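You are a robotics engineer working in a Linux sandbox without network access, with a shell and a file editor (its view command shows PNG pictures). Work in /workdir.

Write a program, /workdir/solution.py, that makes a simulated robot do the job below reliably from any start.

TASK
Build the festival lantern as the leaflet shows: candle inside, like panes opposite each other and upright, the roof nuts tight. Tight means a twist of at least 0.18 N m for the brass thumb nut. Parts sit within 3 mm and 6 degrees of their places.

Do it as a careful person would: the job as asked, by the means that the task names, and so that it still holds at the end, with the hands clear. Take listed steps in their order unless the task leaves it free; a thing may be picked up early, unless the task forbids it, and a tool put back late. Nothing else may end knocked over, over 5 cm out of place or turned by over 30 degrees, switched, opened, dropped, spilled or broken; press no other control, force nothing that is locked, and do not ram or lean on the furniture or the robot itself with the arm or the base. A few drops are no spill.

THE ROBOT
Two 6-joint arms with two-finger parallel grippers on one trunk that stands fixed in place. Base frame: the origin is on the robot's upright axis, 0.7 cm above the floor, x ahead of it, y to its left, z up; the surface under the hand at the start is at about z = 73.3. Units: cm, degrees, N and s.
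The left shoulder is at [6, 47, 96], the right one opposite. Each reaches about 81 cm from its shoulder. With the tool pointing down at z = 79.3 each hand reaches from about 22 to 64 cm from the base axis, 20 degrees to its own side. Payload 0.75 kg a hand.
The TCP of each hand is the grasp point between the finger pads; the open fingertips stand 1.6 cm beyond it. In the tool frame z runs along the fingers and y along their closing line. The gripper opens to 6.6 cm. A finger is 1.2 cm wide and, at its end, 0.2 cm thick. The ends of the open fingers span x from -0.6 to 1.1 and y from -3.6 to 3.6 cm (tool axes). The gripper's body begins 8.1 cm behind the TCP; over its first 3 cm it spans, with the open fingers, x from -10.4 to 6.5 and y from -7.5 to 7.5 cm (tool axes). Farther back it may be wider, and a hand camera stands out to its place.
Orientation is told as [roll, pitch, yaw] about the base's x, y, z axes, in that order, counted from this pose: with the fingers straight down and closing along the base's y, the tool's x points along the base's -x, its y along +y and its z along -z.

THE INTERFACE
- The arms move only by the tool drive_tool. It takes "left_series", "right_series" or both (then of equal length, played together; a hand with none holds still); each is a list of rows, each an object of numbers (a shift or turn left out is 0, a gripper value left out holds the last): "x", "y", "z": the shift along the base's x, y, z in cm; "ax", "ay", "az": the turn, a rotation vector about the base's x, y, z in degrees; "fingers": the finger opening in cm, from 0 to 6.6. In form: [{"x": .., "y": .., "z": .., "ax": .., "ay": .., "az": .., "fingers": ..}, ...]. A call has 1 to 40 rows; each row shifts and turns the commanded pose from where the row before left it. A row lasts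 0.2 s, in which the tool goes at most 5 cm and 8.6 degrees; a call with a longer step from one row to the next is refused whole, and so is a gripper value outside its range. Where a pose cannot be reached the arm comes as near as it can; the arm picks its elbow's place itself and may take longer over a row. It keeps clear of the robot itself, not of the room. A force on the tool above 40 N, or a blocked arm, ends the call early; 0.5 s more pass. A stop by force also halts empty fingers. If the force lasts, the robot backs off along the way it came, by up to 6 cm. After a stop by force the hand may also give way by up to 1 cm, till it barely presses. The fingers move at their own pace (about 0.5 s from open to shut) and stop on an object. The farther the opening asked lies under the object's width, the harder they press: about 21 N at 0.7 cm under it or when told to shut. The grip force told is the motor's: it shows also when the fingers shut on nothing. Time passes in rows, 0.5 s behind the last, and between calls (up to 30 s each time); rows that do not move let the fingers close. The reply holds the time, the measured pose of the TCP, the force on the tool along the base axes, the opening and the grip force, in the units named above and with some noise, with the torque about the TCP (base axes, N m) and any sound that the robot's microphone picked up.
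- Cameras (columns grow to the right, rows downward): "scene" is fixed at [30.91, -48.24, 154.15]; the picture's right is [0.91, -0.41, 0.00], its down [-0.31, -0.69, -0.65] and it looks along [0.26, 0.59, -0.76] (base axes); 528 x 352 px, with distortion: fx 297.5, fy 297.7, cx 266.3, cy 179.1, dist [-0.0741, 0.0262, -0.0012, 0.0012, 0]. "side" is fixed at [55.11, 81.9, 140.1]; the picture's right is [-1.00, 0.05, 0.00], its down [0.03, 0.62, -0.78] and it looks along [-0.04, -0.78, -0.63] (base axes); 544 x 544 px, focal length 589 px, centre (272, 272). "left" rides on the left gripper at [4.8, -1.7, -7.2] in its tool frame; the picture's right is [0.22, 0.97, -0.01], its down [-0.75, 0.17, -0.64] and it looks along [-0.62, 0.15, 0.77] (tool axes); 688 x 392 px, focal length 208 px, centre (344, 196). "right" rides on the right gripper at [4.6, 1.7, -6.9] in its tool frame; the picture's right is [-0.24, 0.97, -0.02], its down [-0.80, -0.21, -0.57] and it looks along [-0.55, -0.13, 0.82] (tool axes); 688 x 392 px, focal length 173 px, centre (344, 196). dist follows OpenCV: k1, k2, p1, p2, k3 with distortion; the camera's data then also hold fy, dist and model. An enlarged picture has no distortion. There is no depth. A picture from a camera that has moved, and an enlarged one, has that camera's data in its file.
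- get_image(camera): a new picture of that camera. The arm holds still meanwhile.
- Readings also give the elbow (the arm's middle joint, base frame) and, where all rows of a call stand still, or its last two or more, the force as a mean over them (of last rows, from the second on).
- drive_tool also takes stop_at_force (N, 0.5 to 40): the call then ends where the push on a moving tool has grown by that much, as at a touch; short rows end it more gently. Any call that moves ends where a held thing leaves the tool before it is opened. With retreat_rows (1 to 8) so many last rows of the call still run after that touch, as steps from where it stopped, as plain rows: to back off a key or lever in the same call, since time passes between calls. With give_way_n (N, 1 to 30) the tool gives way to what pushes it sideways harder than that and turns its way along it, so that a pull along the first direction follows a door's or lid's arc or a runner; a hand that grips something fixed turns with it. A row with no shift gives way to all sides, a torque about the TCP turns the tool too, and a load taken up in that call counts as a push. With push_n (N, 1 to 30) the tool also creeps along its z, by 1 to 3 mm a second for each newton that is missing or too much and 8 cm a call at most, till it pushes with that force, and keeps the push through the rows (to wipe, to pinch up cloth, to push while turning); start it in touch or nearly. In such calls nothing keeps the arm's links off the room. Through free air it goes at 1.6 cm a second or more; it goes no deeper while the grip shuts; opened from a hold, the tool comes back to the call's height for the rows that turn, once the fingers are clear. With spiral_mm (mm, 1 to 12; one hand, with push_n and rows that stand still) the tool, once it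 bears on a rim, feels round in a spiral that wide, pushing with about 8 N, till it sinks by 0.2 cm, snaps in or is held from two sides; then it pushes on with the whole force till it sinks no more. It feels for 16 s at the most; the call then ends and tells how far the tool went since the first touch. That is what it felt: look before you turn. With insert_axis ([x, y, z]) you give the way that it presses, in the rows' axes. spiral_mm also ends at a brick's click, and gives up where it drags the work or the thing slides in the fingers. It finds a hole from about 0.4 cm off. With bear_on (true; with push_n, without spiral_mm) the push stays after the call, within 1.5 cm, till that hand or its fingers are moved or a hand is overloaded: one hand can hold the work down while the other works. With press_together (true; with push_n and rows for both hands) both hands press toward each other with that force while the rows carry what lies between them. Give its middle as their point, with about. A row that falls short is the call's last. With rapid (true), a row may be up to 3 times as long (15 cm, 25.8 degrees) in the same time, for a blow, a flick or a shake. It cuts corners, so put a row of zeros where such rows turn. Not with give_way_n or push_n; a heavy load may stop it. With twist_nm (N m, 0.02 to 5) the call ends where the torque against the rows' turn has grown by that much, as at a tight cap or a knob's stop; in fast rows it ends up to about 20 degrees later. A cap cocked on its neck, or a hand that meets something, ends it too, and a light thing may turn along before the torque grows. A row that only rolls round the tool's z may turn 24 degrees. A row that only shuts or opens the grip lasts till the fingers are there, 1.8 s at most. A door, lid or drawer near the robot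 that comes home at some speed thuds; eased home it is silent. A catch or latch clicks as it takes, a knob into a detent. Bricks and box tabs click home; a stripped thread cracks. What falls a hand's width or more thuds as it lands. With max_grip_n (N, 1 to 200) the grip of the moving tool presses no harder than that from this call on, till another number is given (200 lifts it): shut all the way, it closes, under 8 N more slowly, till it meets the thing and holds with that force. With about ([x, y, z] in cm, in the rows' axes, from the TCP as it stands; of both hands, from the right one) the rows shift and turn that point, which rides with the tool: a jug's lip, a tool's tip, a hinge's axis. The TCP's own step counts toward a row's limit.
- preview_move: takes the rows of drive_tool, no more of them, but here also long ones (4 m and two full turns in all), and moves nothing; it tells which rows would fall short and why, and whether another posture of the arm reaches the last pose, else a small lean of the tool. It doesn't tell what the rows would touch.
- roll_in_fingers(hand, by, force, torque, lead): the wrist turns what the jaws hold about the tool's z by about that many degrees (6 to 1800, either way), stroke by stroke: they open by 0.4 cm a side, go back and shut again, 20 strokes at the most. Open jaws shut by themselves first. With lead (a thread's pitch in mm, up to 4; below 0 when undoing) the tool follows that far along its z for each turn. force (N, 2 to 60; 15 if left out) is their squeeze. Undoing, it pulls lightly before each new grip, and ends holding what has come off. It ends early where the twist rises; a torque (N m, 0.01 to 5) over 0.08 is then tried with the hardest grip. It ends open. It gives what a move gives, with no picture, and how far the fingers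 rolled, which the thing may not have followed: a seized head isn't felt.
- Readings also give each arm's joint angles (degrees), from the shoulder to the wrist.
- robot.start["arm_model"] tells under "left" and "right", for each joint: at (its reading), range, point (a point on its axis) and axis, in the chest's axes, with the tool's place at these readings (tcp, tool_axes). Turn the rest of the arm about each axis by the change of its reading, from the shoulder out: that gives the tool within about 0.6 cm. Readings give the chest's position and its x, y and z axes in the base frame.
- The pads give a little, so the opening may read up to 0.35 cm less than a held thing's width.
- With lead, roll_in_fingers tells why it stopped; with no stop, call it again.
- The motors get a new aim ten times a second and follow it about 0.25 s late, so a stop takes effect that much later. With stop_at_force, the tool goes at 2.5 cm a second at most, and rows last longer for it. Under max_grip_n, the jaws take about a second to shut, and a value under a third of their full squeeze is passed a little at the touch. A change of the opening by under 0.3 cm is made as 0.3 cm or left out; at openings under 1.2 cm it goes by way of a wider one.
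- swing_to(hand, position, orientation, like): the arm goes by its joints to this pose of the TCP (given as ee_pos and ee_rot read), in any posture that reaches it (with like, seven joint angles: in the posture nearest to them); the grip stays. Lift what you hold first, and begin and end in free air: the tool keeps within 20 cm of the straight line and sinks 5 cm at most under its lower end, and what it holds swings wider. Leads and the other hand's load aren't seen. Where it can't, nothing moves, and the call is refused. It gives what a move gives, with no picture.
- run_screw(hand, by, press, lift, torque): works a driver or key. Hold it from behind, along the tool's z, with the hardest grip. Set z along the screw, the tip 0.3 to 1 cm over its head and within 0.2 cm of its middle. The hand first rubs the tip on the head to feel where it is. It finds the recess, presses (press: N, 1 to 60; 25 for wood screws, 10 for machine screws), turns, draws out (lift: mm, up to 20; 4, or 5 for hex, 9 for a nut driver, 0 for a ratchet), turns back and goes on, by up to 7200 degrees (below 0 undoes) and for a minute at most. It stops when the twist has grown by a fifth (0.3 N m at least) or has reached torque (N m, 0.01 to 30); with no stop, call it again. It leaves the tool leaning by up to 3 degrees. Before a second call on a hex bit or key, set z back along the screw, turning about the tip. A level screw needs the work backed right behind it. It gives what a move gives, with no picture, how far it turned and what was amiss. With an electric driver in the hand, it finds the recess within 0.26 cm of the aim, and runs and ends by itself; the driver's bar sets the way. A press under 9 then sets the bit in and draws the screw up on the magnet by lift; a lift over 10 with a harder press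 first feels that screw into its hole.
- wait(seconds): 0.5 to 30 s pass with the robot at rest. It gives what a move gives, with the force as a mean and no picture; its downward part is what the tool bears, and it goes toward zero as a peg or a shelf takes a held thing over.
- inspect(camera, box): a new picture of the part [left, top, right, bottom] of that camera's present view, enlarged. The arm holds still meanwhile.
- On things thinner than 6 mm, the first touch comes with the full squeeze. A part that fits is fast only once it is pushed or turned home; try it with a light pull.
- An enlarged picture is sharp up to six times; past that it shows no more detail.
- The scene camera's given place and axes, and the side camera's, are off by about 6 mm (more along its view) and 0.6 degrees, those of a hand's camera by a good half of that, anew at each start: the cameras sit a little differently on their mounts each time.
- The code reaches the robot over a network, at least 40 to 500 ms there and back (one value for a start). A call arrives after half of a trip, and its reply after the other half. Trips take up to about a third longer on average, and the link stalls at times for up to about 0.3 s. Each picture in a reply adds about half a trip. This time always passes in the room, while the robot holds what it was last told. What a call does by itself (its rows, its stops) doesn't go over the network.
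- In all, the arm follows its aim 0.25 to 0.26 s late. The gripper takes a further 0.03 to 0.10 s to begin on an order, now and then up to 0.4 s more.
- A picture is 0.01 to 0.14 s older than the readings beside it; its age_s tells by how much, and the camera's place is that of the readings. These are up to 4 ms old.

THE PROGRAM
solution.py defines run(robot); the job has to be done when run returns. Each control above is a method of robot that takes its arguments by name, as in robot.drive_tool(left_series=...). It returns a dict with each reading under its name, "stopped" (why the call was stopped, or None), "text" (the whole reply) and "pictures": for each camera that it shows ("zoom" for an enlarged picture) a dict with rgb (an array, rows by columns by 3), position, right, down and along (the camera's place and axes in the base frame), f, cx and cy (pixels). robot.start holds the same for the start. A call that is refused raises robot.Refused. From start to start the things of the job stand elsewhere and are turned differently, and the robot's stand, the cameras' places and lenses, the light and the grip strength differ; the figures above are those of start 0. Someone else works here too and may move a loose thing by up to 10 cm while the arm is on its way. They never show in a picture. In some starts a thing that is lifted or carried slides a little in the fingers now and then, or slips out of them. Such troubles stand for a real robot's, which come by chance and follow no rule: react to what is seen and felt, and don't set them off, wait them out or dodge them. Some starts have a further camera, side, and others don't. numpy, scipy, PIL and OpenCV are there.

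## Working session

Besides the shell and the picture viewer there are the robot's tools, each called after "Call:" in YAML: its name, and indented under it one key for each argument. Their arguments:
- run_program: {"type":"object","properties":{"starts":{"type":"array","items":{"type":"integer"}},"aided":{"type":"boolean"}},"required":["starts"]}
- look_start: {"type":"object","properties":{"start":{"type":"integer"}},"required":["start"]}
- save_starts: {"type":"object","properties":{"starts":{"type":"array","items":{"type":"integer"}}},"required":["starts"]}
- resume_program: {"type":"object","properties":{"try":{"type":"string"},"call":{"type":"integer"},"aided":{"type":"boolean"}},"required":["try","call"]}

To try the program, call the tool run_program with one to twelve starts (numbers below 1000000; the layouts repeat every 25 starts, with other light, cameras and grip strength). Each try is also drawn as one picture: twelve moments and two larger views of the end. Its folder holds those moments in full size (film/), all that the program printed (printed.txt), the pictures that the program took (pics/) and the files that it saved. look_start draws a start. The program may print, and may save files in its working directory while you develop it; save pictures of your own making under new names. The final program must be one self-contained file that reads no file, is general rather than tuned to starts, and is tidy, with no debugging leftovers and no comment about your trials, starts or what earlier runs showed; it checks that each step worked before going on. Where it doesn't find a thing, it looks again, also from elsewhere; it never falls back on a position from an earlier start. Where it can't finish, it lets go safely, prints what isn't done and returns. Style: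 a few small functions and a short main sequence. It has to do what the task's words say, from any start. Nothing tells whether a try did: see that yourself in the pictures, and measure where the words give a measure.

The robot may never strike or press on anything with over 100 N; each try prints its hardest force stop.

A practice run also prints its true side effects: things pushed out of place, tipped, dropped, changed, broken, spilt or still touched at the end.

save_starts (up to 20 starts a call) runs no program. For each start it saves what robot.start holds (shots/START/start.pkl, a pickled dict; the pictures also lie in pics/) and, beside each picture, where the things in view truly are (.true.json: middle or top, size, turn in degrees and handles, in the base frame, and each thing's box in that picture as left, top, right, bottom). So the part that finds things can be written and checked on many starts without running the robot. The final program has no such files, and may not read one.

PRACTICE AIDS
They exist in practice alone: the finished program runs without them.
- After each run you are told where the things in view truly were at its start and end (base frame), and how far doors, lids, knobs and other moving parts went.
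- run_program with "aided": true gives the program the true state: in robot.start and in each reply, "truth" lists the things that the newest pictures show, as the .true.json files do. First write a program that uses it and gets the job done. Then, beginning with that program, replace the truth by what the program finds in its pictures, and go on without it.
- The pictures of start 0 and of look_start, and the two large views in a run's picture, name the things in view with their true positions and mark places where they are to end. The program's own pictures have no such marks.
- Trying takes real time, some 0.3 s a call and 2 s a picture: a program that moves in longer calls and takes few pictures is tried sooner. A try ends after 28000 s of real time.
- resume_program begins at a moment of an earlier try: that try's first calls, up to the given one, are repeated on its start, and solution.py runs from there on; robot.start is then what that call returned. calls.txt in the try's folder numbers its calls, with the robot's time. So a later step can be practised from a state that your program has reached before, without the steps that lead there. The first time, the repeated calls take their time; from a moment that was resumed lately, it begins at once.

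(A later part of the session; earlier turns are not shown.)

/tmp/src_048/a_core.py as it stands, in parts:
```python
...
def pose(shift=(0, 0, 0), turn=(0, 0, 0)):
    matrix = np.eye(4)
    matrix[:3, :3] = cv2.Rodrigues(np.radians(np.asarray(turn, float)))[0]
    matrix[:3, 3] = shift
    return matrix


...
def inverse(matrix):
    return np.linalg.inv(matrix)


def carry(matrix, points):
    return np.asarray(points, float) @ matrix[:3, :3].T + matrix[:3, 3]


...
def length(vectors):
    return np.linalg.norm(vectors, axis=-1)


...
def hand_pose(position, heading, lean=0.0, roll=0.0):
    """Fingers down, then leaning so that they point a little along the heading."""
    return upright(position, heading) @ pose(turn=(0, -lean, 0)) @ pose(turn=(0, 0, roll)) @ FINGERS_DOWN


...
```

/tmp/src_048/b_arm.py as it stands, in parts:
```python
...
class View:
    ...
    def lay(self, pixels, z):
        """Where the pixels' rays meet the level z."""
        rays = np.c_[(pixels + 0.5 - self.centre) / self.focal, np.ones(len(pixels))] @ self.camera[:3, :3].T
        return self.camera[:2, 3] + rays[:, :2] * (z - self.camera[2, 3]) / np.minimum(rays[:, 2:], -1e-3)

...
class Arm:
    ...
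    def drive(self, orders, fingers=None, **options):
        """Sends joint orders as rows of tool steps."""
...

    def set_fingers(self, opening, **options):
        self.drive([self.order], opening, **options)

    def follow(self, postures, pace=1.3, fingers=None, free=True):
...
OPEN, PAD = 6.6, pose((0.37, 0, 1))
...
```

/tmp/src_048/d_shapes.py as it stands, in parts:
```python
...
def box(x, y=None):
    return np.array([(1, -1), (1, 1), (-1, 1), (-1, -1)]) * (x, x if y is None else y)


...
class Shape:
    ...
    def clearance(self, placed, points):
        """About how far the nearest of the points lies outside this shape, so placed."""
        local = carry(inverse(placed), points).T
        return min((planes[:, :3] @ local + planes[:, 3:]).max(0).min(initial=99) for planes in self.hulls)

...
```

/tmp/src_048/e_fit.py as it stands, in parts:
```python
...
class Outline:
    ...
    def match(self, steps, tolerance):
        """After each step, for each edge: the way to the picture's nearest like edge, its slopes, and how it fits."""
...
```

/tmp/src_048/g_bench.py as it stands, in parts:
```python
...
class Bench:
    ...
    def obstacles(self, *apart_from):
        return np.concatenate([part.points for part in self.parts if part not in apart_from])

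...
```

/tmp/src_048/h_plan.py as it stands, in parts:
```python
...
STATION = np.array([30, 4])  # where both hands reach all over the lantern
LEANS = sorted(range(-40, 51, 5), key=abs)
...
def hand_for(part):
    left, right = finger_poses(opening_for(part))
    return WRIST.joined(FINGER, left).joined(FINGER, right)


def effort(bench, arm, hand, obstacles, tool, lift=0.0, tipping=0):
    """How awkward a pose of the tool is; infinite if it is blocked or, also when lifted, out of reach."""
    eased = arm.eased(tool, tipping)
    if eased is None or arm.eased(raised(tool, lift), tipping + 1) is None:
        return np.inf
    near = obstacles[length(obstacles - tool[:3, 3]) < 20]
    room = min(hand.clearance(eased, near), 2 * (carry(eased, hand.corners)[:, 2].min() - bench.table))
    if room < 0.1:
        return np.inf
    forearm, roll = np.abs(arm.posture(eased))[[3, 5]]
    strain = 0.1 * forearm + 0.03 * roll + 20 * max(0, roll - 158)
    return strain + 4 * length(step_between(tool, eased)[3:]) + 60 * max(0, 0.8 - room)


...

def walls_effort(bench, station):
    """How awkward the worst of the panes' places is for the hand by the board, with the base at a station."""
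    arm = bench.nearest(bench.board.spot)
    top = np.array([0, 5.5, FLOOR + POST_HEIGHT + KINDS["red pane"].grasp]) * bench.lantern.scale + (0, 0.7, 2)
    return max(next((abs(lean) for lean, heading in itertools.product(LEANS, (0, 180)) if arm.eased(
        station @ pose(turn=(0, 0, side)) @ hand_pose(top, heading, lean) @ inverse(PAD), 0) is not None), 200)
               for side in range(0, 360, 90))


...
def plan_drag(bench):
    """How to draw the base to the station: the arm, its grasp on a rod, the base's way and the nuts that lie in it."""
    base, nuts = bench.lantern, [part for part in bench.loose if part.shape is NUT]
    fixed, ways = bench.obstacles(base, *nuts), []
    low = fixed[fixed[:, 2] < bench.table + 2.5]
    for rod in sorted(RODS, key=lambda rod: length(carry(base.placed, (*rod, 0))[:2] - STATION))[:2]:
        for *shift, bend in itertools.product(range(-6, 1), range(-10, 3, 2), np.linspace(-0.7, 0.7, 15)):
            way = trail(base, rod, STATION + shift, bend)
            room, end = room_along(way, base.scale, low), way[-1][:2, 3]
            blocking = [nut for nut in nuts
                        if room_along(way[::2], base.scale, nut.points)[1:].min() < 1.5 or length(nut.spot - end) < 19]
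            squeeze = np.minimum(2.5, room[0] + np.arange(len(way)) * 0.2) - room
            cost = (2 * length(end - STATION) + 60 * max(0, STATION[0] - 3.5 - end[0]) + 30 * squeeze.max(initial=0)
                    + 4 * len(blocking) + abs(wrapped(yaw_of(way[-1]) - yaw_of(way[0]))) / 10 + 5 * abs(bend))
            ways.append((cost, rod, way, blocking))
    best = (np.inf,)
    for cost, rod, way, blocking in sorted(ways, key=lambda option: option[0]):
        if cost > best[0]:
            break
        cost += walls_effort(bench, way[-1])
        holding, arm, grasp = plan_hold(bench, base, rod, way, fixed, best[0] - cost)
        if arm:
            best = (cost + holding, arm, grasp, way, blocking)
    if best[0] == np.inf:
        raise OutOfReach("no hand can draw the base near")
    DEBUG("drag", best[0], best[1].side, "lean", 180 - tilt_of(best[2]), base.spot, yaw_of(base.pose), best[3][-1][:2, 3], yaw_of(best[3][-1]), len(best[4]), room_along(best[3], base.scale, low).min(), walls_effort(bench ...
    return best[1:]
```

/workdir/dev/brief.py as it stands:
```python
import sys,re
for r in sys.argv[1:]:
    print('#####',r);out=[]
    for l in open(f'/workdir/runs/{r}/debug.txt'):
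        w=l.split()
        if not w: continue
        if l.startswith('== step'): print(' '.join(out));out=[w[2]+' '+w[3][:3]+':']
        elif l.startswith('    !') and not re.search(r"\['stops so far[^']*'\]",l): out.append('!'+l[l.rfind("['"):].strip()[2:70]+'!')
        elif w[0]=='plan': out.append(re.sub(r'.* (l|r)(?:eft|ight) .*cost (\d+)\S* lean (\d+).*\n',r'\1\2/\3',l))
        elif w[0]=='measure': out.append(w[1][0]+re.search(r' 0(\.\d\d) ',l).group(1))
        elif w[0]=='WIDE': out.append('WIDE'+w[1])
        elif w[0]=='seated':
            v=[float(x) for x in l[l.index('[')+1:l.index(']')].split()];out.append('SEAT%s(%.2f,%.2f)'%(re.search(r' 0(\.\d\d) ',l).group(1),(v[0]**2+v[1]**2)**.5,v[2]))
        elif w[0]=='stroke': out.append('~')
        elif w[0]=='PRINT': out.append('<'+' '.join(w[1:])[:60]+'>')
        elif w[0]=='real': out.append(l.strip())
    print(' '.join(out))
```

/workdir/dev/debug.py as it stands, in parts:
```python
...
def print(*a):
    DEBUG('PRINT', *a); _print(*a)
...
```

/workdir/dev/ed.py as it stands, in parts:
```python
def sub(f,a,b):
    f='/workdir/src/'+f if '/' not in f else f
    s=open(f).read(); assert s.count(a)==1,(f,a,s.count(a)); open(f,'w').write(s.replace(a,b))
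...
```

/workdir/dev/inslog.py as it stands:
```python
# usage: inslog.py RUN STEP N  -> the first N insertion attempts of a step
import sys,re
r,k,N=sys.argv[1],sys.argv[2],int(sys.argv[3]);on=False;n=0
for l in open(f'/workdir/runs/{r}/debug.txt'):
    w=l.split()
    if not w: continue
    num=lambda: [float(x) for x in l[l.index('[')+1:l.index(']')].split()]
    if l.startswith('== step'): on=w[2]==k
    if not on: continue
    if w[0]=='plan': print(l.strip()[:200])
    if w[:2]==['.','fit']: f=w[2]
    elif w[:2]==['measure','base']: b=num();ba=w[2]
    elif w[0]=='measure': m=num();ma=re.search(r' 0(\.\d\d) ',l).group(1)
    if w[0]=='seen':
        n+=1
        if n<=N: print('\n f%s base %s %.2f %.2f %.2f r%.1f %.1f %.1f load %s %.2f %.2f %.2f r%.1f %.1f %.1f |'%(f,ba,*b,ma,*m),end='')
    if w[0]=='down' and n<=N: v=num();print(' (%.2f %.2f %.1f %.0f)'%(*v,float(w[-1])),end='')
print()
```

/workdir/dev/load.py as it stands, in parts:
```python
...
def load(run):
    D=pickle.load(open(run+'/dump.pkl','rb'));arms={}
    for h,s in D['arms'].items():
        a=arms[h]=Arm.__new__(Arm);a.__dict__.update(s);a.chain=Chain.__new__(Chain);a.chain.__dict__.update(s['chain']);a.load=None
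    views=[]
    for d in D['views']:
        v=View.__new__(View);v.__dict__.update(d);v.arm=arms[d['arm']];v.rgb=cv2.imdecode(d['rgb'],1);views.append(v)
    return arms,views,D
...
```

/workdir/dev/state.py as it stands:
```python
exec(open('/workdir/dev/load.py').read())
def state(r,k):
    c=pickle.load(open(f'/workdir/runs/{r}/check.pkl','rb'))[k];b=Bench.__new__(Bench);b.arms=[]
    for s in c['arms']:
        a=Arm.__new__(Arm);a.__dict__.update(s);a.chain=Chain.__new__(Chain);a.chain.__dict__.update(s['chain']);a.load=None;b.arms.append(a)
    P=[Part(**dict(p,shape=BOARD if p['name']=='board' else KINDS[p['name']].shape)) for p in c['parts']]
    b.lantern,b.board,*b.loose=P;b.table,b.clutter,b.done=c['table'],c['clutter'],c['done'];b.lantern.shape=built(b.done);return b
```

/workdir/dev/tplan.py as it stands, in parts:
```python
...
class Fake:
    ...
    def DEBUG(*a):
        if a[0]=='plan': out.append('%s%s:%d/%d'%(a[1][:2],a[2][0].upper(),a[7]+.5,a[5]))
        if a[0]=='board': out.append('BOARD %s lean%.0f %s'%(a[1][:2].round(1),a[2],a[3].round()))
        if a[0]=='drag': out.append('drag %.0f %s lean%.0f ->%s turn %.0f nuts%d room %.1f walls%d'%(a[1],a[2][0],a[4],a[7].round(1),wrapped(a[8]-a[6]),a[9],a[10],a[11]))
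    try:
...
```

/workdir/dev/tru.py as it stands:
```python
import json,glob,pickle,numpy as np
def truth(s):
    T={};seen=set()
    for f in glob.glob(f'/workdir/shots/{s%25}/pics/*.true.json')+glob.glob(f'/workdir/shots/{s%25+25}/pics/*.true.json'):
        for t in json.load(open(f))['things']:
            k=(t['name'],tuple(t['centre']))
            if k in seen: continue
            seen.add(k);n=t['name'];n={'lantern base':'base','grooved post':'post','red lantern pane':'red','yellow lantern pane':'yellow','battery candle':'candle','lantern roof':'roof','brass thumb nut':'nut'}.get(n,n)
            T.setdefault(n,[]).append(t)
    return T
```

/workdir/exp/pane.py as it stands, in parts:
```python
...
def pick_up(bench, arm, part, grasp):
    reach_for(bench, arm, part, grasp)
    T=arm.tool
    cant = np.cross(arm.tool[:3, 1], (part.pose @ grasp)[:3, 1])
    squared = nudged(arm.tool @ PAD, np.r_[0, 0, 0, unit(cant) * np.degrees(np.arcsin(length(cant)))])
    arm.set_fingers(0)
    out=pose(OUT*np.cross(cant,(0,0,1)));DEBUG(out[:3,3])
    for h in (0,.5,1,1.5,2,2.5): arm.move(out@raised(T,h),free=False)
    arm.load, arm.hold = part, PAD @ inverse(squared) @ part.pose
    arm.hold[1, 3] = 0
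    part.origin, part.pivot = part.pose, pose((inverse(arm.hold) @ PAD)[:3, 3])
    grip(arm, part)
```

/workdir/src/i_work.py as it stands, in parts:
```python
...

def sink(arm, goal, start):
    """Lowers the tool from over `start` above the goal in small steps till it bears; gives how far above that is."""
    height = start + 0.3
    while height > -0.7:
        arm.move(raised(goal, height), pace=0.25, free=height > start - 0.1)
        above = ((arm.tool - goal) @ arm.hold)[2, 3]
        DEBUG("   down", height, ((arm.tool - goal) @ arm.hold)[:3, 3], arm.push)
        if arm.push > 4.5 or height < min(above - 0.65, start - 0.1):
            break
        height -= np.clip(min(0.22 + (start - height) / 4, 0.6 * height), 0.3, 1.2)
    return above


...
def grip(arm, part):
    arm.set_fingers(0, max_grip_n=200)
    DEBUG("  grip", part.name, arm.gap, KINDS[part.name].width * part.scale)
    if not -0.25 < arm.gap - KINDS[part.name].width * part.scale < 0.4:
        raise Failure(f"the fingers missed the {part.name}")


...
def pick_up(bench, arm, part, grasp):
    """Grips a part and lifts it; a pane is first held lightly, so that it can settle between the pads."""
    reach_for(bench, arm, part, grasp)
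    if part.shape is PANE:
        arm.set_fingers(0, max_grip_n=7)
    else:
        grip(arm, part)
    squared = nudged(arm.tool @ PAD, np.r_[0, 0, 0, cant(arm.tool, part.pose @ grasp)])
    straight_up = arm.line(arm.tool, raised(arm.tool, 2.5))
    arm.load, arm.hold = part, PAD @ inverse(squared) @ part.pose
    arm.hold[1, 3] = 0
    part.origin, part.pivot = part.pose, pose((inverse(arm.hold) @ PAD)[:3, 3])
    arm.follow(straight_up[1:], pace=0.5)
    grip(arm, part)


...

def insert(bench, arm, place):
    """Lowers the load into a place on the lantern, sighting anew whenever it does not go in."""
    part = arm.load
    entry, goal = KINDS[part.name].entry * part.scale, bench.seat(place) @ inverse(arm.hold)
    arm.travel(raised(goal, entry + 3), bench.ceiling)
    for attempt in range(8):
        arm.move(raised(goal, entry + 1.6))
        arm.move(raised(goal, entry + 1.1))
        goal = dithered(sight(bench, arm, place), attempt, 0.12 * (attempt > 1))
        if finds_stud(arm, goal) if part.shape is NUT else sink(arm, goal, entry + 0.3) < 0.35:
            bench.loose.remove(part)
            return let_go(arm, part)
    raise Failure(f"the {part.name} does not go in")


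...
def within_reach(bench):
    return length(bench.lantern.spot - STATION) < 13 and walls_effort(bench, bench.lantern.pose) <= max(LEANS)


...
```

View /tmp/s.png

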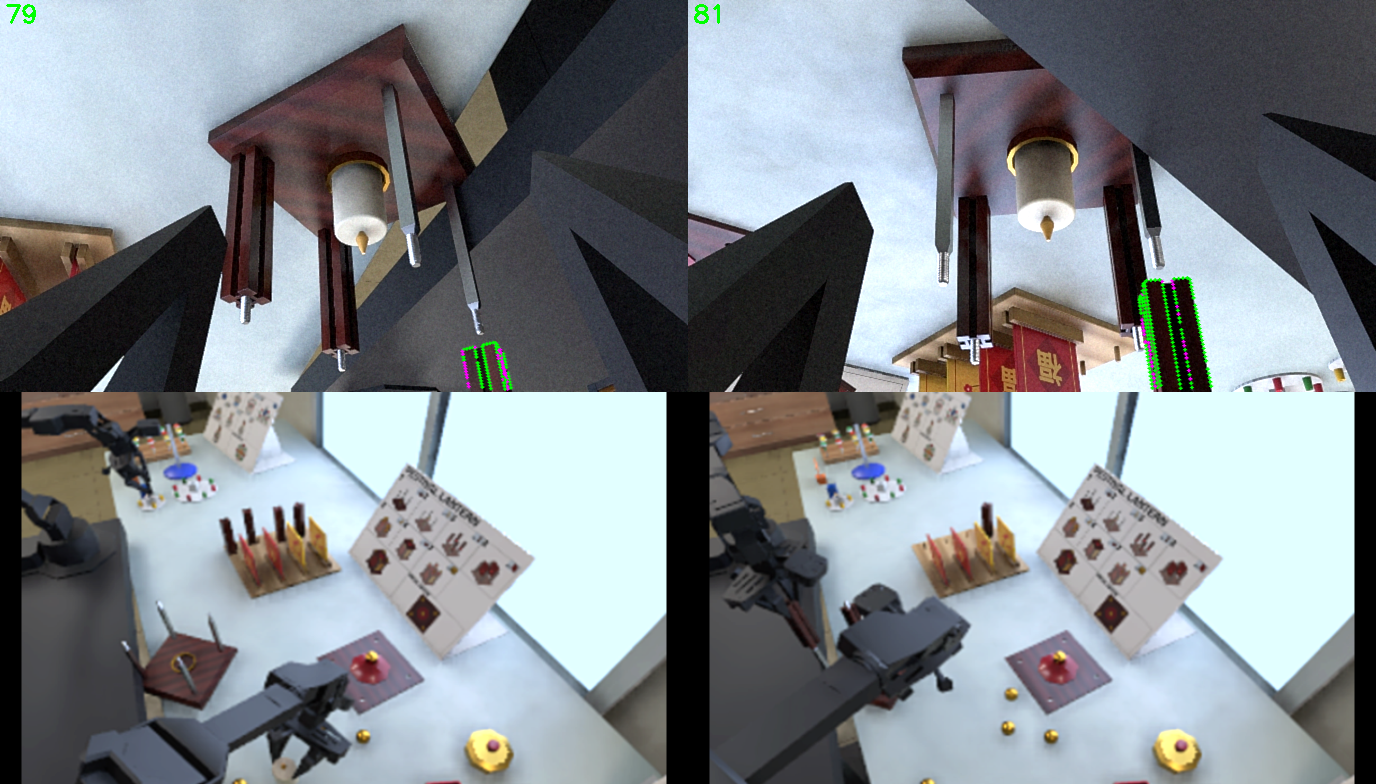

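```bash
cd /workdir && cat > dev/postlog.py <<'E'
import sys,re,numpy as np
kind=sys.argv[1]
for r in sys.argv[2:]:
    on=False;D=[];out=[]
    def flush():
        if D:
            A=np.array(D);m=A[(A[:,2]<11.5)&(A[:,2]>.6)]
            rad=lambda v:(v[0]*np.cos(br)+v[1]*np.sin(br),-v[0]*np.sin(br)+v[1]*np.cos(br))
            out.append('%.1f'%A[-1,2]+('(r%.2f t%.2f F%.0f)'%(*rad(m[np.abs(m[:,2]-8.4).argmin()]),m[:,3].max()) if len(m) else ''));D.clear()
    for l in open(f'/workdir/runs/{r}/debug.txt'):
        w=l.split()
        if not w: continue
        if l.startswith('== step'): flush();on=kind in l
        if not on: continue
        if w[0]=='plan': q=[float(x) for x in l[l.rindex('[')+1:l.rindex(']')].split()];br=np.radians(q[0]);out.append('| e%.0f L%.0f'%(q[2],float(w[w.index('lean')+1])))
        if w[0]=='seen': flush()
        if w[0]=='down': D.append([float(x) for x in l[l.index('[')+1:l.index(']')].split()]+[float(w[-1])])
    print(r[9:],' '.join(out).replace('0.','.')[:330])
E
python3 dev/postlog.py post $(ls runs | grep 048); cat > /tmp/a.py <<'E'
exec(open('/workdir/dev/load.py').read())
arms,V,D=load('runs/048_start39')
for z in (82,83,84): print(z,V[81].lay(np.array([(1000-688,30),(1130-688,135)],float),z).round(1).tolist(), V[79].lay(np.array([(400,300),(500,205)],float),z).round(1).tolist())
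E
OMP_NUM_THREADS=1 python3 /tmp/a.py; grep -A60 "fit 105" runs/048_start49/debug.txt | grep " l n" | head -24 | cut -c7-150
```

```text
25 | e61 L10 .1(r.12 t.07 F2) | e74 L0 .1(r.09 t.01 F4) | e101 L0 .0(r-.04 t-.05 F4) | e80 L0 4.9(r-.02 t-.00 F5) .0(r.10 t.02 F4)
28 | e61 L0 -.1(r.09 t.11 F4) | e95 L0 .1(r.05 t-.02 F2) | e86 L0 5.5(r.06 t-.02 F6) 3.0(r.09 t.01 F5) .1(r.05 t-.01 F3) | e58 L5 .0(r.04 t.02 F4)
36 | e62 L25 6.6(r.08 t-.08 F6) 9.2(r.37 t-.18 F6) 8.5(r.61 t-.32 F14) 2.8(r.07 t-.14 F6) 5.1(r.15 t.03 F5) 7.9(r.05 t-.16 F13) .3(r.11 t-.10 F4) | e67 L0 .0(r.06 t-.02 F2) | e91 L0 .0(r.06 t-.00 F2) | e62 L5 .3(r.11 t.06 F3)
38 | e69 L0 .1(r.06 t-.05 F4) | e98 L0 .1(r.00 t-.01 F2) | e81 L0 -.0(r-.01 t-.06 F3) | e58 L5 .9(r-.13 t-.01 F4) 3.2(r-.01 t.02 F5) 1.0(r-.01 t.06 F5) -.0(r-.01 t-.14 F3)
39 | e69 L0 -.0(r.00 t-.01 F2) | e103 L0 -.0(r.03 t.04 F2) | e88 L0 6.4(r.01 t.02 F15) 6.4(r-.03 t-.01 F10) 6.4(r-.06 t.06 F13) 6.4(r.08 t-.06 F11) 6.4(r.02 t.09 F14) 6.5(r-.05 t-.07 F12) 6.5(r.04 t-.02 F7) 6.4(r-.04 t.08 F12) 6.4(r.02 t-.01 F14) 6.4(r.02 t-.03 F12) 6.5(r.01 t.09 F14) 6.4(r.09 t-.04 F13) 6.4(r-.04 t.10 F13) 6.4(r.0
40 | e78 L0 6.0(r.10 t.07 F5) .0(r-.03 t.15 F4) | e61 L10 .0(r-.09 t.02 F4) | e75 L0 .1(r.07 t.05 F3) | e100 L0 .0(r.03 t.04 F2)
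43 | e61 L0 .0(r-.06 t-.04 F3) | e96 L0 7.0(r.05 t-.05 F7) 4.6(r.02 t-.00 F6) 8.3(r.08 t.02 F11) .1(r.05 t-.18 F3) | e89 L0 .0(r.03 t-.04 F3) | e59 L5 6.2(r.03 t.03 F2) -.0(r-.13 t-.02 F4)
45 | e64 L5 8.6(r.48 t-.05 F10) 8.0(r-.01 t-.03 F6) 9.8(r-.02 t-.02 F5) 9.6(r.39 t-.11 F12) -.2(r-.04 t.05 F3) | e61 L0 8.6(r.37 t.04 F11) .1(r.00 t.07 F2) | e97 L0 .0(r-.02 t.02 F2) | e108 L15 .0(r-.06 t-.03 F2)
46 | e62 L0 .0(r-.03 t.08 F2) | e97 L0 .0(r-.05 t.02 F3) | e96 L0 | e96 L0 .0(r-.08 t.01 F3) | e60 L0 6.8(r.06 t-.02 F5) 8.5(r.23 t-.04 F12) 7.5(r.04 t-.08 F3) 12.9 12.0 12.1 12.1 12.3 12.2 12.2 12.2 12.2 12.2 12.1 12.2 12.2 12.1 12.2 12.3 12.2 12.2 12.1 12.1 12.2 12.1 12.3 12.2 12.1 12.3 12.1 12.2 12.2 13.2
49 | e59 L0 12.5 7.6(r.26 t.11 F7) 1.8(r.24 t.05 F2) 6.3(r.27 t.00 F6) .0(r.19 t.21 F2) | e94 L0 4.6(r.15 t.08 F5) -.0(r-.01 t.08 F2) | e92 L0 5.9(r.16 t.04 F6) .0(r.08 t.05 F3) | e77 L15
82 [[18.5, -8.3], [18.3, 2.4]] [[18.2, 15.3], [17.5, -0.9]]
83 [[18.0, -8.9], [17.8, 1.4]] [[19.2, 13.5], [18.5, -1.9]]
84 [[17.4, -9.5], [17.2, 0.4]] [[20.1, 11.8], [19.5, -3.0]]
t841.6 l n6 [28.45 -3.16 98.48] lag[ 0.32 -1.2   1.88 -0.55 -0.83  0.47] gap 1.99 33N F[3.3, -6.4, 0.3] T-0.01  
t843.2 l n5 [28.37 -2.98 97.9 ] lag[ 0.09 -0.85  0.79  0.07 -0.2   0.07] gap 1.99 33N F[3.3, -6.1, 1.0] T-0.01  
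t844.8 l n4 [28.36 -2.9  97.64] lag[-0.01 -0.58  0.75  0.19 -0.36 -0.07] gap 1.99 33N F[3.3, -6.1, 0.3] T0.05  
t846.4 l n5 [28.39 -2.91 97.37] lag[-0.01  0.11  0.73  0.17 -0.28 -0.09] gap 1.99 33N F[0.5, -3.0, 0.7] T-0.01  
t848.0 l n5 [28.36 -2.9  97.03] lag[-0.02  0.58  0.69  0.17 -0.3  -0.13] gap 1.99 33N F[0.3, -1.8, 2.1] T-0.01  
t849.6 l n5 [28.44 -2.91 96.69] lag[ 0.03  0.6   1.18 -0.12 -0.76  0.36] gap 1.99 33N F[0.3, -0.3, 1.5] T-0.01  
t851.1 l n5 [28.45 -2.89 96.13] lag[ 0.01  0.61  0.85 -0.21 -0.43  0.41] gap 1.99 33N F[0.6, -0.1, 0.9] T-0.04  
t852.9 l n6 [28.44 -2.92 95.36] lag[-0.01  0.93  0.56 -0.23 -0.04  0.4 ] gap 1.99 32N F[-0.1, 0.1, 2.8] T-0.01  
t854.7 l n6 [28.5  -2.93 94.39] lag[-0.03  0.84  0.57 -0.22  0.04  0.38] gap 1.99 33N F[0.1, -1.0, 1.3] T0.05  
t856.6 l n6 [28.51 -2.93 93.39] lag[-0.1   0.74  1.02 -0.26 -0.53  0.36] gap 1.99 33N F[0.2, 0.6, 2.4] T0.00  
t858.6 l n7 [28.65 -3.09 92.63] lag[-0.21  0.92  1.51 -0.12 -0.68  0.2 ] gap 1.99 33N F[-0.8, 1.7, 9.5] T0.03  
t861.8 l n13 [28.36 -2.7  97.65] lag[-0.17 -1.88 -0.91  0.15  0.23  0.69] gap 2.02 33N F[0.6, -1.9, -10.4] T0.01  
t863.3 l n5 [28.31 -2.8  97.71] lag[-0.09 -1.75  0.61  0.22 -0.61  0.7 ] gap 2.02 33N F[2.2, -6.7, -6.5] T0.00  
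t876.5 l n1 [28.31 -2.8  97.71] lag[-0.09 -1.34  0.5   0.17 -0.41  0.46] gap 2.01 34N F[2.2, -6.6, -8.3] T0.04  
t878.1 l n5 [ 28.22  -2.73 100.63] lag[ 0.    0.64 -0.91  0.13  0.31  0.18] gap 2.01 33N F[-1.6, 3.0, -9.4] T-0.01  
t883.7 l n25 [ 30.24  43.85 103.92] lag[ 0.27  0.04  3.26  0.28 -2.32  0.43] gap 2.02 33N F[3.8, 0.2, -5.1] T-0.02  
```

```bash
cd /workdir && python3 dev/postlog.py pane $(ls runs | grep 048) | sed 's/(r[^F]*F/(/g'; python3 dev/brief.py 048_start36 | grep -E "yel|roo" | cut -c1-200; python3 dev/inslog.py 048_start36 9 4 | cut -c1-330
```

```text
25 | e89 L0 -.0(2) | e67 L0 -.1(2) | e92 L0 .0(2) | e59 L5 .0(2)
28 | e92 L0 .0(3) | e57 L0 -.2(2) | e70 L0 .0(2) | e80 L0 .1(2)
36 | e81 L0 .0(2) | e59 L20 -.0(3) | e76 L0 .0(2) | e87 L35 12.2 .8(10) .8(6) 12.1 1.0(12) 1.0(6) 1.2(8) .5(2) .1(2)
38 | e91 L0 .0(2) | e60 L0 .1(2) | e67 L0 -.0(2) | e85 L0 .0(2)
39 
40 | e64 L0 .1(2) | e91 L0 .0(2) | e89 L0 .0(2) | e60 L5 -.2(2)
43 | e94 L0 .0(2) | e58 L0 1.1(4) .0(4) | e71 L0 .2(2) | e59 L15 | e79 L0 9.8(7) .1(2)
45 | e81 L0 .1(2) | e77 L0 .2(2) | e97 L0 -.1(2) | e61 L0 | e61 L0 1.7(9) -.1(2)
46 
49 
7 yel: l2/0 y.79 y.80 b.56 y.69 b.52 SEAT.59(0.05,0.04)
8 yel: l65/35 y.84 y.71 b.58 y.67 b.59 y.69 b.64 y.69 b.60 y.70 b.59 y.69 b.62 y.69 b.62 y.70 b.63 y.67 <Mishap: the yellow pane does not go in.>
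9 yel: b.59 y.70 b.58 SEAT.75(0.03,0.03)
10 roo: r10/10 r.79 r.02 <Mishap: the roof is not where it was.>
11 roo: r0/0 r.79 r.79 b.53 r.64 b.48 SEAT.64(0.11,0.04)

 f196 base 0.59 -0.03 0.07 -0.01 r0.2 0.0 -0.2 load .70 0.14 -0.03 -0.69 r-0.2 -0.6 -0.6 | (0.05 -0.04 12.6 -2) (0.06 -0.02 12.6 -1) (0.03 -0.02 12.3 1) (0.04 -0.05 11.9 2) (0.03 -0.04 11.6 1) (0.03 -0.01 11.1 1) (0.06 -0.08 10.6 1) (0.05 -0.05 9.8 1) (0.02 -0.02 8.9 2) (0.02 -0.06 7.8 1) (0.02 -0.02 6.7 1) (0.03 -0.05 5.5 -0) (
```

```bash
cd /workdir && python3 dev/brief.py 048_start28 | tail -9 | cut -c1-150; grep -E "^stock" runs/048_start28/debug.txt | sed -n '1p;2p' | cut -c1-700;  grep -E "^plan nut" runs/048_start28/debug.txt | cut -c1-170; cat > /tmp/a.py <<'E'
exec(open('/workdir/dev/state.py').read())
b=state('048_start28',-1);p=b.loose[0];print(p.pose[:3,3],b.table,p.scale);hand=hand_for(p);obs=b.obstacles()
g=hand_pose((0,0,.95*p.scale),0,0)@inverse(PAD);t=p.pose@g
print(hand.clearance(t,obs),carry(t,hand.corners)[:,2].min()-b.table)
E
OMP_NUM_THREADS=1 python3 /tmp/a.py
```

```text
9 roo: r26/25 r.73 r.81 b.43 r.56 b.49 SEAT.59(0.09,0.01)
10 nut: l9/0 n.64 n.67 b.57 WIDE0.45 b.56 n.71 n.72 n.76 ~ ~ ~ ~ b.55 SEAT.58(0.02,-0.10)
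11 nut: r57/15 n.75 n.80 b.43 b.67 n.82 n.70 n.73 ~ ~ ~ ~ b.52 SEAT.47(0.05,-0.00)
12 nut: r34/0 n.75 n.78 b.46 b.65 n.79 n.69 n.68 ~ ~ ~ ~ b.51 SEAT.51(0.04,-0.03)
13 nut: <Mishap: no hand can take the nut there.>
14 nut: <Mishap: no hand can take the nut there.>
15 nut: <Mishap: no hand can take the nut there.>
16 nut: <Mishap: no hand can take the nut there.>
17 nut: <Mishap: no hand can take the nut there.> <Not built in: nut> real 4220
stock 0.92 [('base', [62.4, 12.5, 74.9]), ('board', [57.3, 35.4, 75.1]), ('roof', [65.4, -16.1, 74.6]), ('candle', [66.4, -27.4, 74.5]), ('red pane', [48.7, 32.0, 76.0]), ('red pane', [54.3, 31.4, 75.9]), ('yellow pane', [59.1, 31.0, 75.5]), ('yellow pane', [65.2, 30.5, 75.9]), ('post', [56.6, 43.0, 76.0]), ('post', [49.0, 40.9, 76.2]), ('post', [61.0, 41.2, 76.0]), ('post', [65.1, 40.4, 76.1]), ('nut', [44.7, -13.0, 74.7]), ('nut', [51.6, -11.8, 74.7]), ('nut', [51.6, -27.0, 74.6]), ('nut', [39.3, 6.1, 74.9])]
stock 0.92 [('base', [29.1, 4.0, 75.0]), ('board', [57.5, 35.4, 75.1]), ('nut', [51.6, -26.9, 74.6])]
plan nut left [39.33  6.13] cost 12.45 lean 0.00 [-52.24  51.05  65.84   4.19  63.69  -5.49] [-35.93  24.18 120.23   4.19  36.16  10.81]
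plan nut left [35. 28.] cost 9.90 lean 0.00 [-35.78  24.34 120.09   4.19  36.14  -4.03] [-56.46  40.84  57.72   4.23  82.15   6.42]
plan nut right [ 44.71 -12.96] cost 57.36 lean 15.00 [39.74 37.99 92.78  2.12 32.49 16.95] [ 64.32  48.94  42.39  12.65  72.61 -18.98]
plan nut right [ 51.61 -11.78] cost 34.14 lean 0.00 [35.23 59.21 48.69  7.01 70.02 -6.21] [70.84 38.33 60.62  7.14 78.95  3.76]
[ 51.64 -26.96  74.6 ] 74.9820238577294 0.9233246789513786
0.8547276462431339 -0.05262777988060918
```

```bash
cd /workdir && cat > dev/slips.py <<'E'
import sys,re,glob
for f in sorted(sum((glob.glob(f'/workdir/runs/{r}*/debug.txt') for r in sys.argv[1:]),[])):
    L=open(f).read().split('\n');tr=[]
    for l in L:
        w=l.split()
        if l.startswith('plan'): name=w[1]
        if re.match(r'    [.!] t\d',l):
            tr.append(l)
            if 'left the tool' in l:
                g=lambda l:'%s z%s g%s %s'%(l.split()[1],re.search(r'\[.*? ([\d.]+) *\] lag',l).group(1),*re.search(r'gap (\S+) (\S+)',l).groups())
                print(f.split('/')[3],name,' | '.join(g(x) for x in tr[-3:]),re.search(r'row \d+',l).group(0),w[3],'THUD'*('thud' in l))
E
python3 dev/slips.py 03 04
```

```text
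037_start11 candle t190.5 z82.98 g0.82 28N | t199.5 z82.76 g0.46 28N | t202.9 z83.19 g0.00 22N row 11 n16 
039_start0 nut t1685.2 z89.95 g2.37 21N | t1686.7 z89.94 g2.34 21N | t1688.4 z89.92 g0.00 12N row 6 n6 
042_start11 nut t200.0 z83.31 g0.82 28N | t209.0 z83.11 g0.34 28N | t212.7 z83.44 g0.00 22N row 12 n26 
042_start14 nut t1769.3 z93.74 g2.52 32N | t1771.7 z93.25 g2.30 32N | t1773.7 z92.42 g0.00 25N row 4 n5 
042_start14 nut t2283.7 z93.04 g2.28 34N | t2285.5 z92.97 g2.24 33N | t2287.8 z92.86 g0.00 23N row 5 n5 
042_start15 nut t1762.3 z102.52 g6.57 0N | t1763.4 z91.08 g2.24 27N | t1765.3 z97.22 g0.00 16N row 5 n7 
042_start17 yellow t1366.1 z84.89 g2.89 0N | t1368.2 z84.69 g1.40 8N | t1371.0 z86.17 g0.78 7N row 6 n6 
042_start17 yellow t1373.5 z102.42 g6.56 0N | t1374.6 z86.17 g0.78 7N | t1377.6 z93.69 g0.00 8N row 7 n13 
042_start21 nut t1804.5 z90.75 g2.05 21N | t1806.7 z98.38 g2.00 20N | t1809.5 z104.9 g0.00 19N row 9 n24 THUD
044_start17 yellow t1363.9 z84.35 g2.89 0N | t1366.3 z84.52 g1.16 4N | t1369.2 z86.9 g0.00 26N row 6 n6 
047_start17 nut t2182.7 z75. g4.40 0N | t2184.2 z74.98 g2.51 33N | t2187.1 z77.18 g0.00 24N row 6 n6 
048_start36 nut t232.8 z83.06 g0.10 23N | t235.0 z83.05 g0.00 20N | t237.5 z83.5 g0.00 18N row 5 n7 
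048_start38 roof t1451.9 z80.25 g2.12 24N | t1452.9 z80.26 g2.12 24N | t1455.3 z91.16 g0.00 20N row 9 n13 
048_start43 roof t1597.8 z82.24 g2.17 33N | t1598.6 z82.24 g2.17 33N | t1601.5 z95. g0.00 26N row 10 n13 
048_start45 nut t1525.8 z74.94 g2.36 20N | t1527.5 z77.35 g2.44 0N | t1528.0 z77.4 g0.00 15N row 1 n1 
048_start45 nut t2314.0 z89.57 g2.25 20N | t2315.4 z89.69 g2.08 20N | t2317.1 z89.6 g0.00 15N row 4 n4 
048_start46 nut t175.2 z94.34 g2.38 33N | t179.6 z95.02 g2.38 33N | t181.2 z89.22 g0.00 25N row 6 n13 THUD
048_start46 post t697.1 z85.79 g4.00 0N | t698.1 z85.78 g2.12 33N | t700.0 z88.36 g0.00 26N row 6 n6 
```

```bash
cd /workdir && grep -E "^drag|dragged" runs/048_start36/debug.txt | cut -c1-110 | awk 'NR==1||NR%2==0' ; grep -B1 dragged runs/048_start36/debug.txt | grep -o "F\[.*T[-0-9.]*" | awk 'NR%2==1' | tr '\n' ' '; for r in 25 28 38 39 40 43 45 46 49; do echo; echo -n "$r "; grep -E "^drag" runs/048_start$r/debug.txt | cut -c1-100 | tr '\n' ' '; grep -m24 dragged runs/048_start$r/debug.txt | awk '{print $NF}' | sort -n | sed -n '1p;$p' | tr '\n' ' '; grep -A30 dragged runs/048_start$r/debug.txt | grep -m1 "measure base" | cut -c20-60 | tr '\n' ' '; done; python3 dev/dragplot.py 11 14 >/dev/null 2>&1; cat dev/dragplot.py | head -20
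```

```text
drag 59.32 right lean 5.00 [ 58.3  -16.04] 4.64 [26.44  2.43] -23.34 0 1.19 0
   dragged [ 0.18  0.14 -0.03  0.56 -0.25  0.01] 0.84
   dragged [ 0.41 -0.37 -0.06 -0.1  -0.13  0.2 ] 0.84
   dragged [ 0.46 -0.33 -0.04 -0.4   0.02 -0.82] 0.84
   dragged [-0.09 -0.04 -0.06 -0.33  0.06 -0.54] 0.84
   dragged [-0.04  0.06 -0.   -0.15 -0.04  0.02] 0.84
   dragged [-0.04  0.04  0.08  0.09 -0.1   0.22] 0.84
   dragged [-0.06 -0.02  0.05  0.13  0.27 -0.03] 0.84
   dragged [ 0.15 -0.21 -0.01 -0.04  0.02 -0.23] 0.84
   dragged [-0.32  0.04  0.    0.13  0.25  0.16] 0.84
   dragged [-0.29  0.02 -0.06 -0.11  0.22  0.01] 0.45
   dragged [-0.03 -0.05 -0.13 -0.22  0.27  0.06] 0.24
   dragged [ 0.01 -0.01 -0.18 -0.25 -0.18 -0.1 ] 0.00
F[9.5, 6.8, -0.9] T0.03 F[8.8, 5.5, -3.5] T0.17 F[8.0, 3.6, -3.9] T0.07 F[5.9, 4.3, -5.2] T0.04 F[6.2, 3.5, -4.6] T-0.01 F[3.9, 1.8, -6.5] T0.05 F[0.6, -3.9, -3.2] T0.03 F[0.6, -5.7, -1.1] T0.02 F[-1.1, -6.2, -1.8] T-0.01 F[-0.7, -4.2, -0.4] T-0.04 F[-1.6, -8.3, -0.1] T-0.06 F[-1.8, -9.5, -2.4] T-0.03 
25 drag 12.22 left lean 15.00 [59.18  9.54] -8.82 [28.15  3.61] -25.26 0 2.57 0 0.78 0.78  [ 0.5   0.35 -0.17  0.16 -0.14  0.67] [2 
28 drag 10.30 left lean 5.00 [62.42 12.47] 38.85 [29.03  4.47] 42.92 1 1.19 0 0.73 0.73  [-0.19 -0.02  0.04  0.23 -0.27  0.41] [2 
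38 drag 59.99 left lean 5.00 [59.5  8.9] 17.72 [30.04  3.85] 59.28 2 1.00 0 0.72 0.72  [ 0.17 -0.45  0.16  0.07  0.14  1.81] [3 
39 drag 52.94 left lean 5.00 [58.09  9.89] 16.09 [26.99  4.15] 50.67 1 1.44 5 0.83 0.86  [-0.05  0.12 -0.09  0.04 -0.29  0.09] [2 
40 drag 24.48 right lean 5.00 [ 55.59 -12.47] -33.06 [27.1   2.36] -112.46 1 2.84 0 0.74 0.74  [-0.    0.1  -0.2   0.22  0.02 -0.51] [2 
43 drag 3.72 left lean 5.00 [51.46  5.07] 33.90 [30.01  4.2 ] 43.33 0 2.68 0 0.73 0.74  [-0.09 -0.2   0.12  0.07 -0.07 -0.49] [3 
45 drag 10.69 right lean 10.00 [56.01 -0.4 ] -27.90 [30.02  4.11] -53.77 1 5.83 0 0.78 0.79  [ 0.02 -0.14 -0.1   0.11 -0.26  0.38] [2 
46 drag 43.19 left lean 5.00 [62.62 12.67] 34.59 [29.33  5.08] 32.24 1 1.15 0 drag 38.95 left lean 5.00 [62.59 12.71] 34.69 [29.33  5.08] 32.33 0 1.08 0 0.78 0.81  [-0.12 -0.05  0.15 -0.06  0.12 -0.07] [2 
49 drag 12.04 left lean 20.00 [57.62 -2.3 ] 23.39 [30.    3.99] 32.06 1 2.60 0 0.74 0.75  [0.15 0.17 0.1  0.12 0.08 1.7 ] [30.08   import sys
__name__='x';exec(open('/workdir/dev/tplan.py').read())
ims=[]
for s in map(int,sys.argv[1:]):
    b=fake_bench(s);arm,g,way,bl=plan_drag(b);im=np.full((640,560,3),255,np.uint8)
    px=lambda p:np.c_[(40-p[:,1])*8,(90-p[:,0])*8].astype(np.int32)
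    for p in b.parts[1:]:
        for q in px(p.points): cv2.circle(im,tuple(map(int,q)),1,(0,0,0))
    for a in way[::2]: cv2.polylines(im,[px(carry(a,np.c_[box(7.8*b.lantern.scale),[0]*4]))],True,(0,0,255))
    cv2.polylines(im,[px(np.array([(a@g@PAD)[:3,3] for a in way]))],False,(255,0,0),2);cv2.putText(im,str(s),(5,22),0,.8,(0,155,0),2);ims.append(im[90:600])
tile(ims,3)
```

```bash
cd /workdir && cat > /tmp/e.py <<'E'
exec(open('/workdir/dev/ed.py').read())
sub('h_plan.py','''    room = min(hand.clearance(eased, near), 2 * (carry(eased, hand.corners)[:, 2].min() - bench.table))
''','''    ground = near[:, 2].min(initial=bench.table)
    room = min(hand.clearance(eased, near), 2 * (carry(eased, hand.corners)[:, 2].min() - ground))
''')
sub('h_plan.py','''def walls_effort(''','''def room_to_stand(at, scale):
    """How far the lantern's posts are from the robot's own stand, with the base in the given pose."""
    return (box(6.6 * scale) @ at[0, :2]).min() + at[0, 3] - STAND_EDGE[0, 0]


def walls_effort(''')
sub('h_plan.py','''            cost = (2 * length(end - STATION) + 60 * max(0, STATION[0] - 3.5 - end[0]) + 30 * squeeze.max(initial=0)
''','''            too_near = max(0, STATION[0] - 3.5 - end[0], *(1.1 - room_to_stand(at, base.scale) for at in way[12:]))
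            cost = (2 * length(end - STATION) + 100 * too_near + 30 * squeeze.max(initial=0)
''')
sub('g_bench.py','''        return np.concatenate([part.points for part in self.parts if part not in apart_from])''','''        return np.concatenate([STAND_EDGE, *(part.points for part in self.parts if part not in apart_from)])''')
s=open('/workdir/src/d_shapes.py').read()
open('/workdir/src/d_shapes.py','w').write(s+'''STAND_EDGE = np.linspace((18, -60, 83), (18, 60, 83), 240)  # the front of the slab that carries the arms
''')
sub('i_work.py','''    return length(bench.lantern.spot - STATION) < 13 and walls_effort(bench, bench.lantern.pose) <= max(LEANS)
''','''    base = bench.lantern
    return (length(base.spot - STATION) < 13 and room_to_stand(base.pose, base.scale) > 0.2
            and walls_effort(bench, base.pose) <= max(LEANS))
''')
sub('b_arm.py','''    def set_fingers(self, opening, **options):
        self.drive([self.order], opening, **options)
''','''    def set_fingers(self, opening, squeeze=200):
        self.drive([self.order], opening, max_grip_n=squeeze)
''')
sub('i_work.py','arm.set_fingers(0, max_grip_n=200)','arm.set_fingers(0)')
sub('i_work.py','arm.set_fingers(0, max_grip_n=7)','arm.set_fingers(0, squeeze=7)')
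sub('i_work.py','def sink(arm, goal, start):','def sink(arm, goal, start, force=4.5):')
sub('i_work.py','if arm.push > 4.5 or','if arm.push > force or')
sub('i_work.py','''def insert(''','''def slides_in(arm, goal, entry):
    """Lowers the load; one that binds when well on its way could lift the lantern, so it goes on in a slack grip."""
    above = sink(arm, goal, entry + 0.3)
    if binds := 0.35 < above < entry - 2.8:
        arm.set_fingers(0, squeeze=2)
        DEBUG("  slack", above, arm.gap, arm.push)
        sink(arm, goal, above, force=9)
    return binds or above < 0.35


def insert(''')
sub('i_work.py','else sink(arm, goal, entry + 0.3) < 0.35:','else slides_in(arm, goal, entry):')
sub('h_plan.py','walls_effort(bench, best[3][-1]))','walls_effort(bench, best[3][-1]), min(room_to_stand(at, base.scale) for at in best[3]))')
sub('/workdir/dev/tplan.py',"walls%d'%(","walls%d stand %.1f'%(")
sub('/workdir/dev/tplan.py',"a[10],a[11]))","a[10],a[11],a[12]))")
E
python3 /tmp/e.py; export OMP_NUM_THREADS=1; (python3 dev/tplan.py $(seq 0 12) > /tmp/p1.txt 2>&1 &  python3 dev/tplan.py $(seq 13 24) > /tmp/p2.txt 2>&1; wait); cat /tmp/p1.txt /tmp/p2.txt | sed -E 's/ [a-z]{2}[LR]:[0-9]+\/[0-3]?[0-9]( c[0-4])?\b//g; s/\[aside[^]]*\]\]/A/g; s/BOARD [^]]*\][^]]*\]/B/g'
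```

```text
0 drag 12 l lean15 ->[30.  4.] turn -25 nuts1 room 2.6 walls0 stand 2.9 A c8 7s
1 drag 12 l lean15 ->[29.9  4.2] turn -43 nuts0 room 1.8 walls0 stand 2.7 c7 6s
2 drag 10 l lean5 ->[30.1  4.1] turn -2 nuts1 room 2.1 walls0 stand 3.7 A A 7s
3 drag 8 l lean5 ->[30.   4.2] turn 15 nuts1 room 1.2 walls0 stand 3.5 A c6 7s
4 drag 14 l lean25 ->[29.9  4.3] turn -0 nuts0 room 2.3 walls0 stand 3.5 7s
5 drag 20 l lean10 ->[28.6  5.1] turn 32 nuts1 room 2.4 walls0 stand 2.0 A nuR:25/41 6s
6 drag 13 l lean5 ->[30.2  5.6] turn -21 nuts1 room 2.7 walls0 stand 2.9 A A 7s
7 drag 22 l lean5 ->[30.   5.8] turn 54 nuts1 room 1.9 walls0 stand 2.7 A nuR:25/50 6s
8 drag 16 l lean10 ->[30.   6.3] turn -30 nuts1 room 2.5 walls0 stand 2.1 A nuR:25/45 6s
9 drag 15 l lean5 ->[29.   5.6] turn 41 nuts1 room 1.6 walls0 stand 1.2 A nuR:25/44 6s
10 drag 13 l lean15 ->[30.  4.] turn -25 nuts1 room 3.2 walls0 stand 2.8 A 6s
11 drag 55 r lean5 ->[27.4 -1.3] turn -16 nuts0 room 2.0 walls20 stand 1.2 yeL:35/56 c2 6s
12 drag 12 l lean5 ->[30.3  4.7] turn 27 nuts1 room 3.1 walls0 stand 3.8 A nuR:20/49 7s
13 drag 62 l lean5 ->[29.   1.9] turn 45 nuts2 room 1.0 walls0 stand 2.8 A A 8s
14 drag 61 l lean5 ->[30.   6.5] turn 26 nuts1 room 1.0 walls0 stand 2.0 A A yeL:10/57 B nuR:30/48 B 7s
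15 drag 27 r lean15 ->[29.6  0.6] turn 17 nuts1 room 3.0 walls5 stand 3.8 A 7s
16 drag 7 l lean5 ->[30.  4.] turn 40 nuts0 room 5.6 walls0 stand 3.1 c8 7s
17 drag 13 l lean5 ->[30.   5.2] turn 22 nuts1 room 4.5 walls0 stand 3.8 A yeL:0/116 B nuR:25/43 B 7s
18 drag 4 l lean5 ->[30.   4.2] turn 10 nuts0 room 2.6 walls0 stand 3.2 A yeL:5/59 B nuR:20/47 B 8s
19 drag 15 l lean5 ->[30.  4.] turn 53 nuts2 room 3.2 walls0 stand 3.3 A A roR:40/43 7s
20 drag 12 r lean15 ->[29.2  4.9] turn -10 nuts0 room 3.2 walls0 stand 1.9 yeL:0/47 B nuR:20/42 B 6s
21 drag 44 l lean5 ->[29.3  5.1] turn -2 nuts1 room 0.8 walls0 stand 2.2 A nuR:20/41 8s
22 drag 8 l lean5 ->[29.1  3.8] turn 38 nuts0 room 3.5 walls0 stand 1.9 6s
23 drag 15 l lean5 ->[30.1  5.6] turn 53 nuts1 room 2.6 walls0 stand 2.8 A reL:25/53 c5 nuR:20/41 7s
24 drag 12 l lean20 ->[30.  4.] turn 9 nuts1 room 2.7 walls0 stand 3.2 A yeL:0/69 B nuR:20/47 B 7s
```

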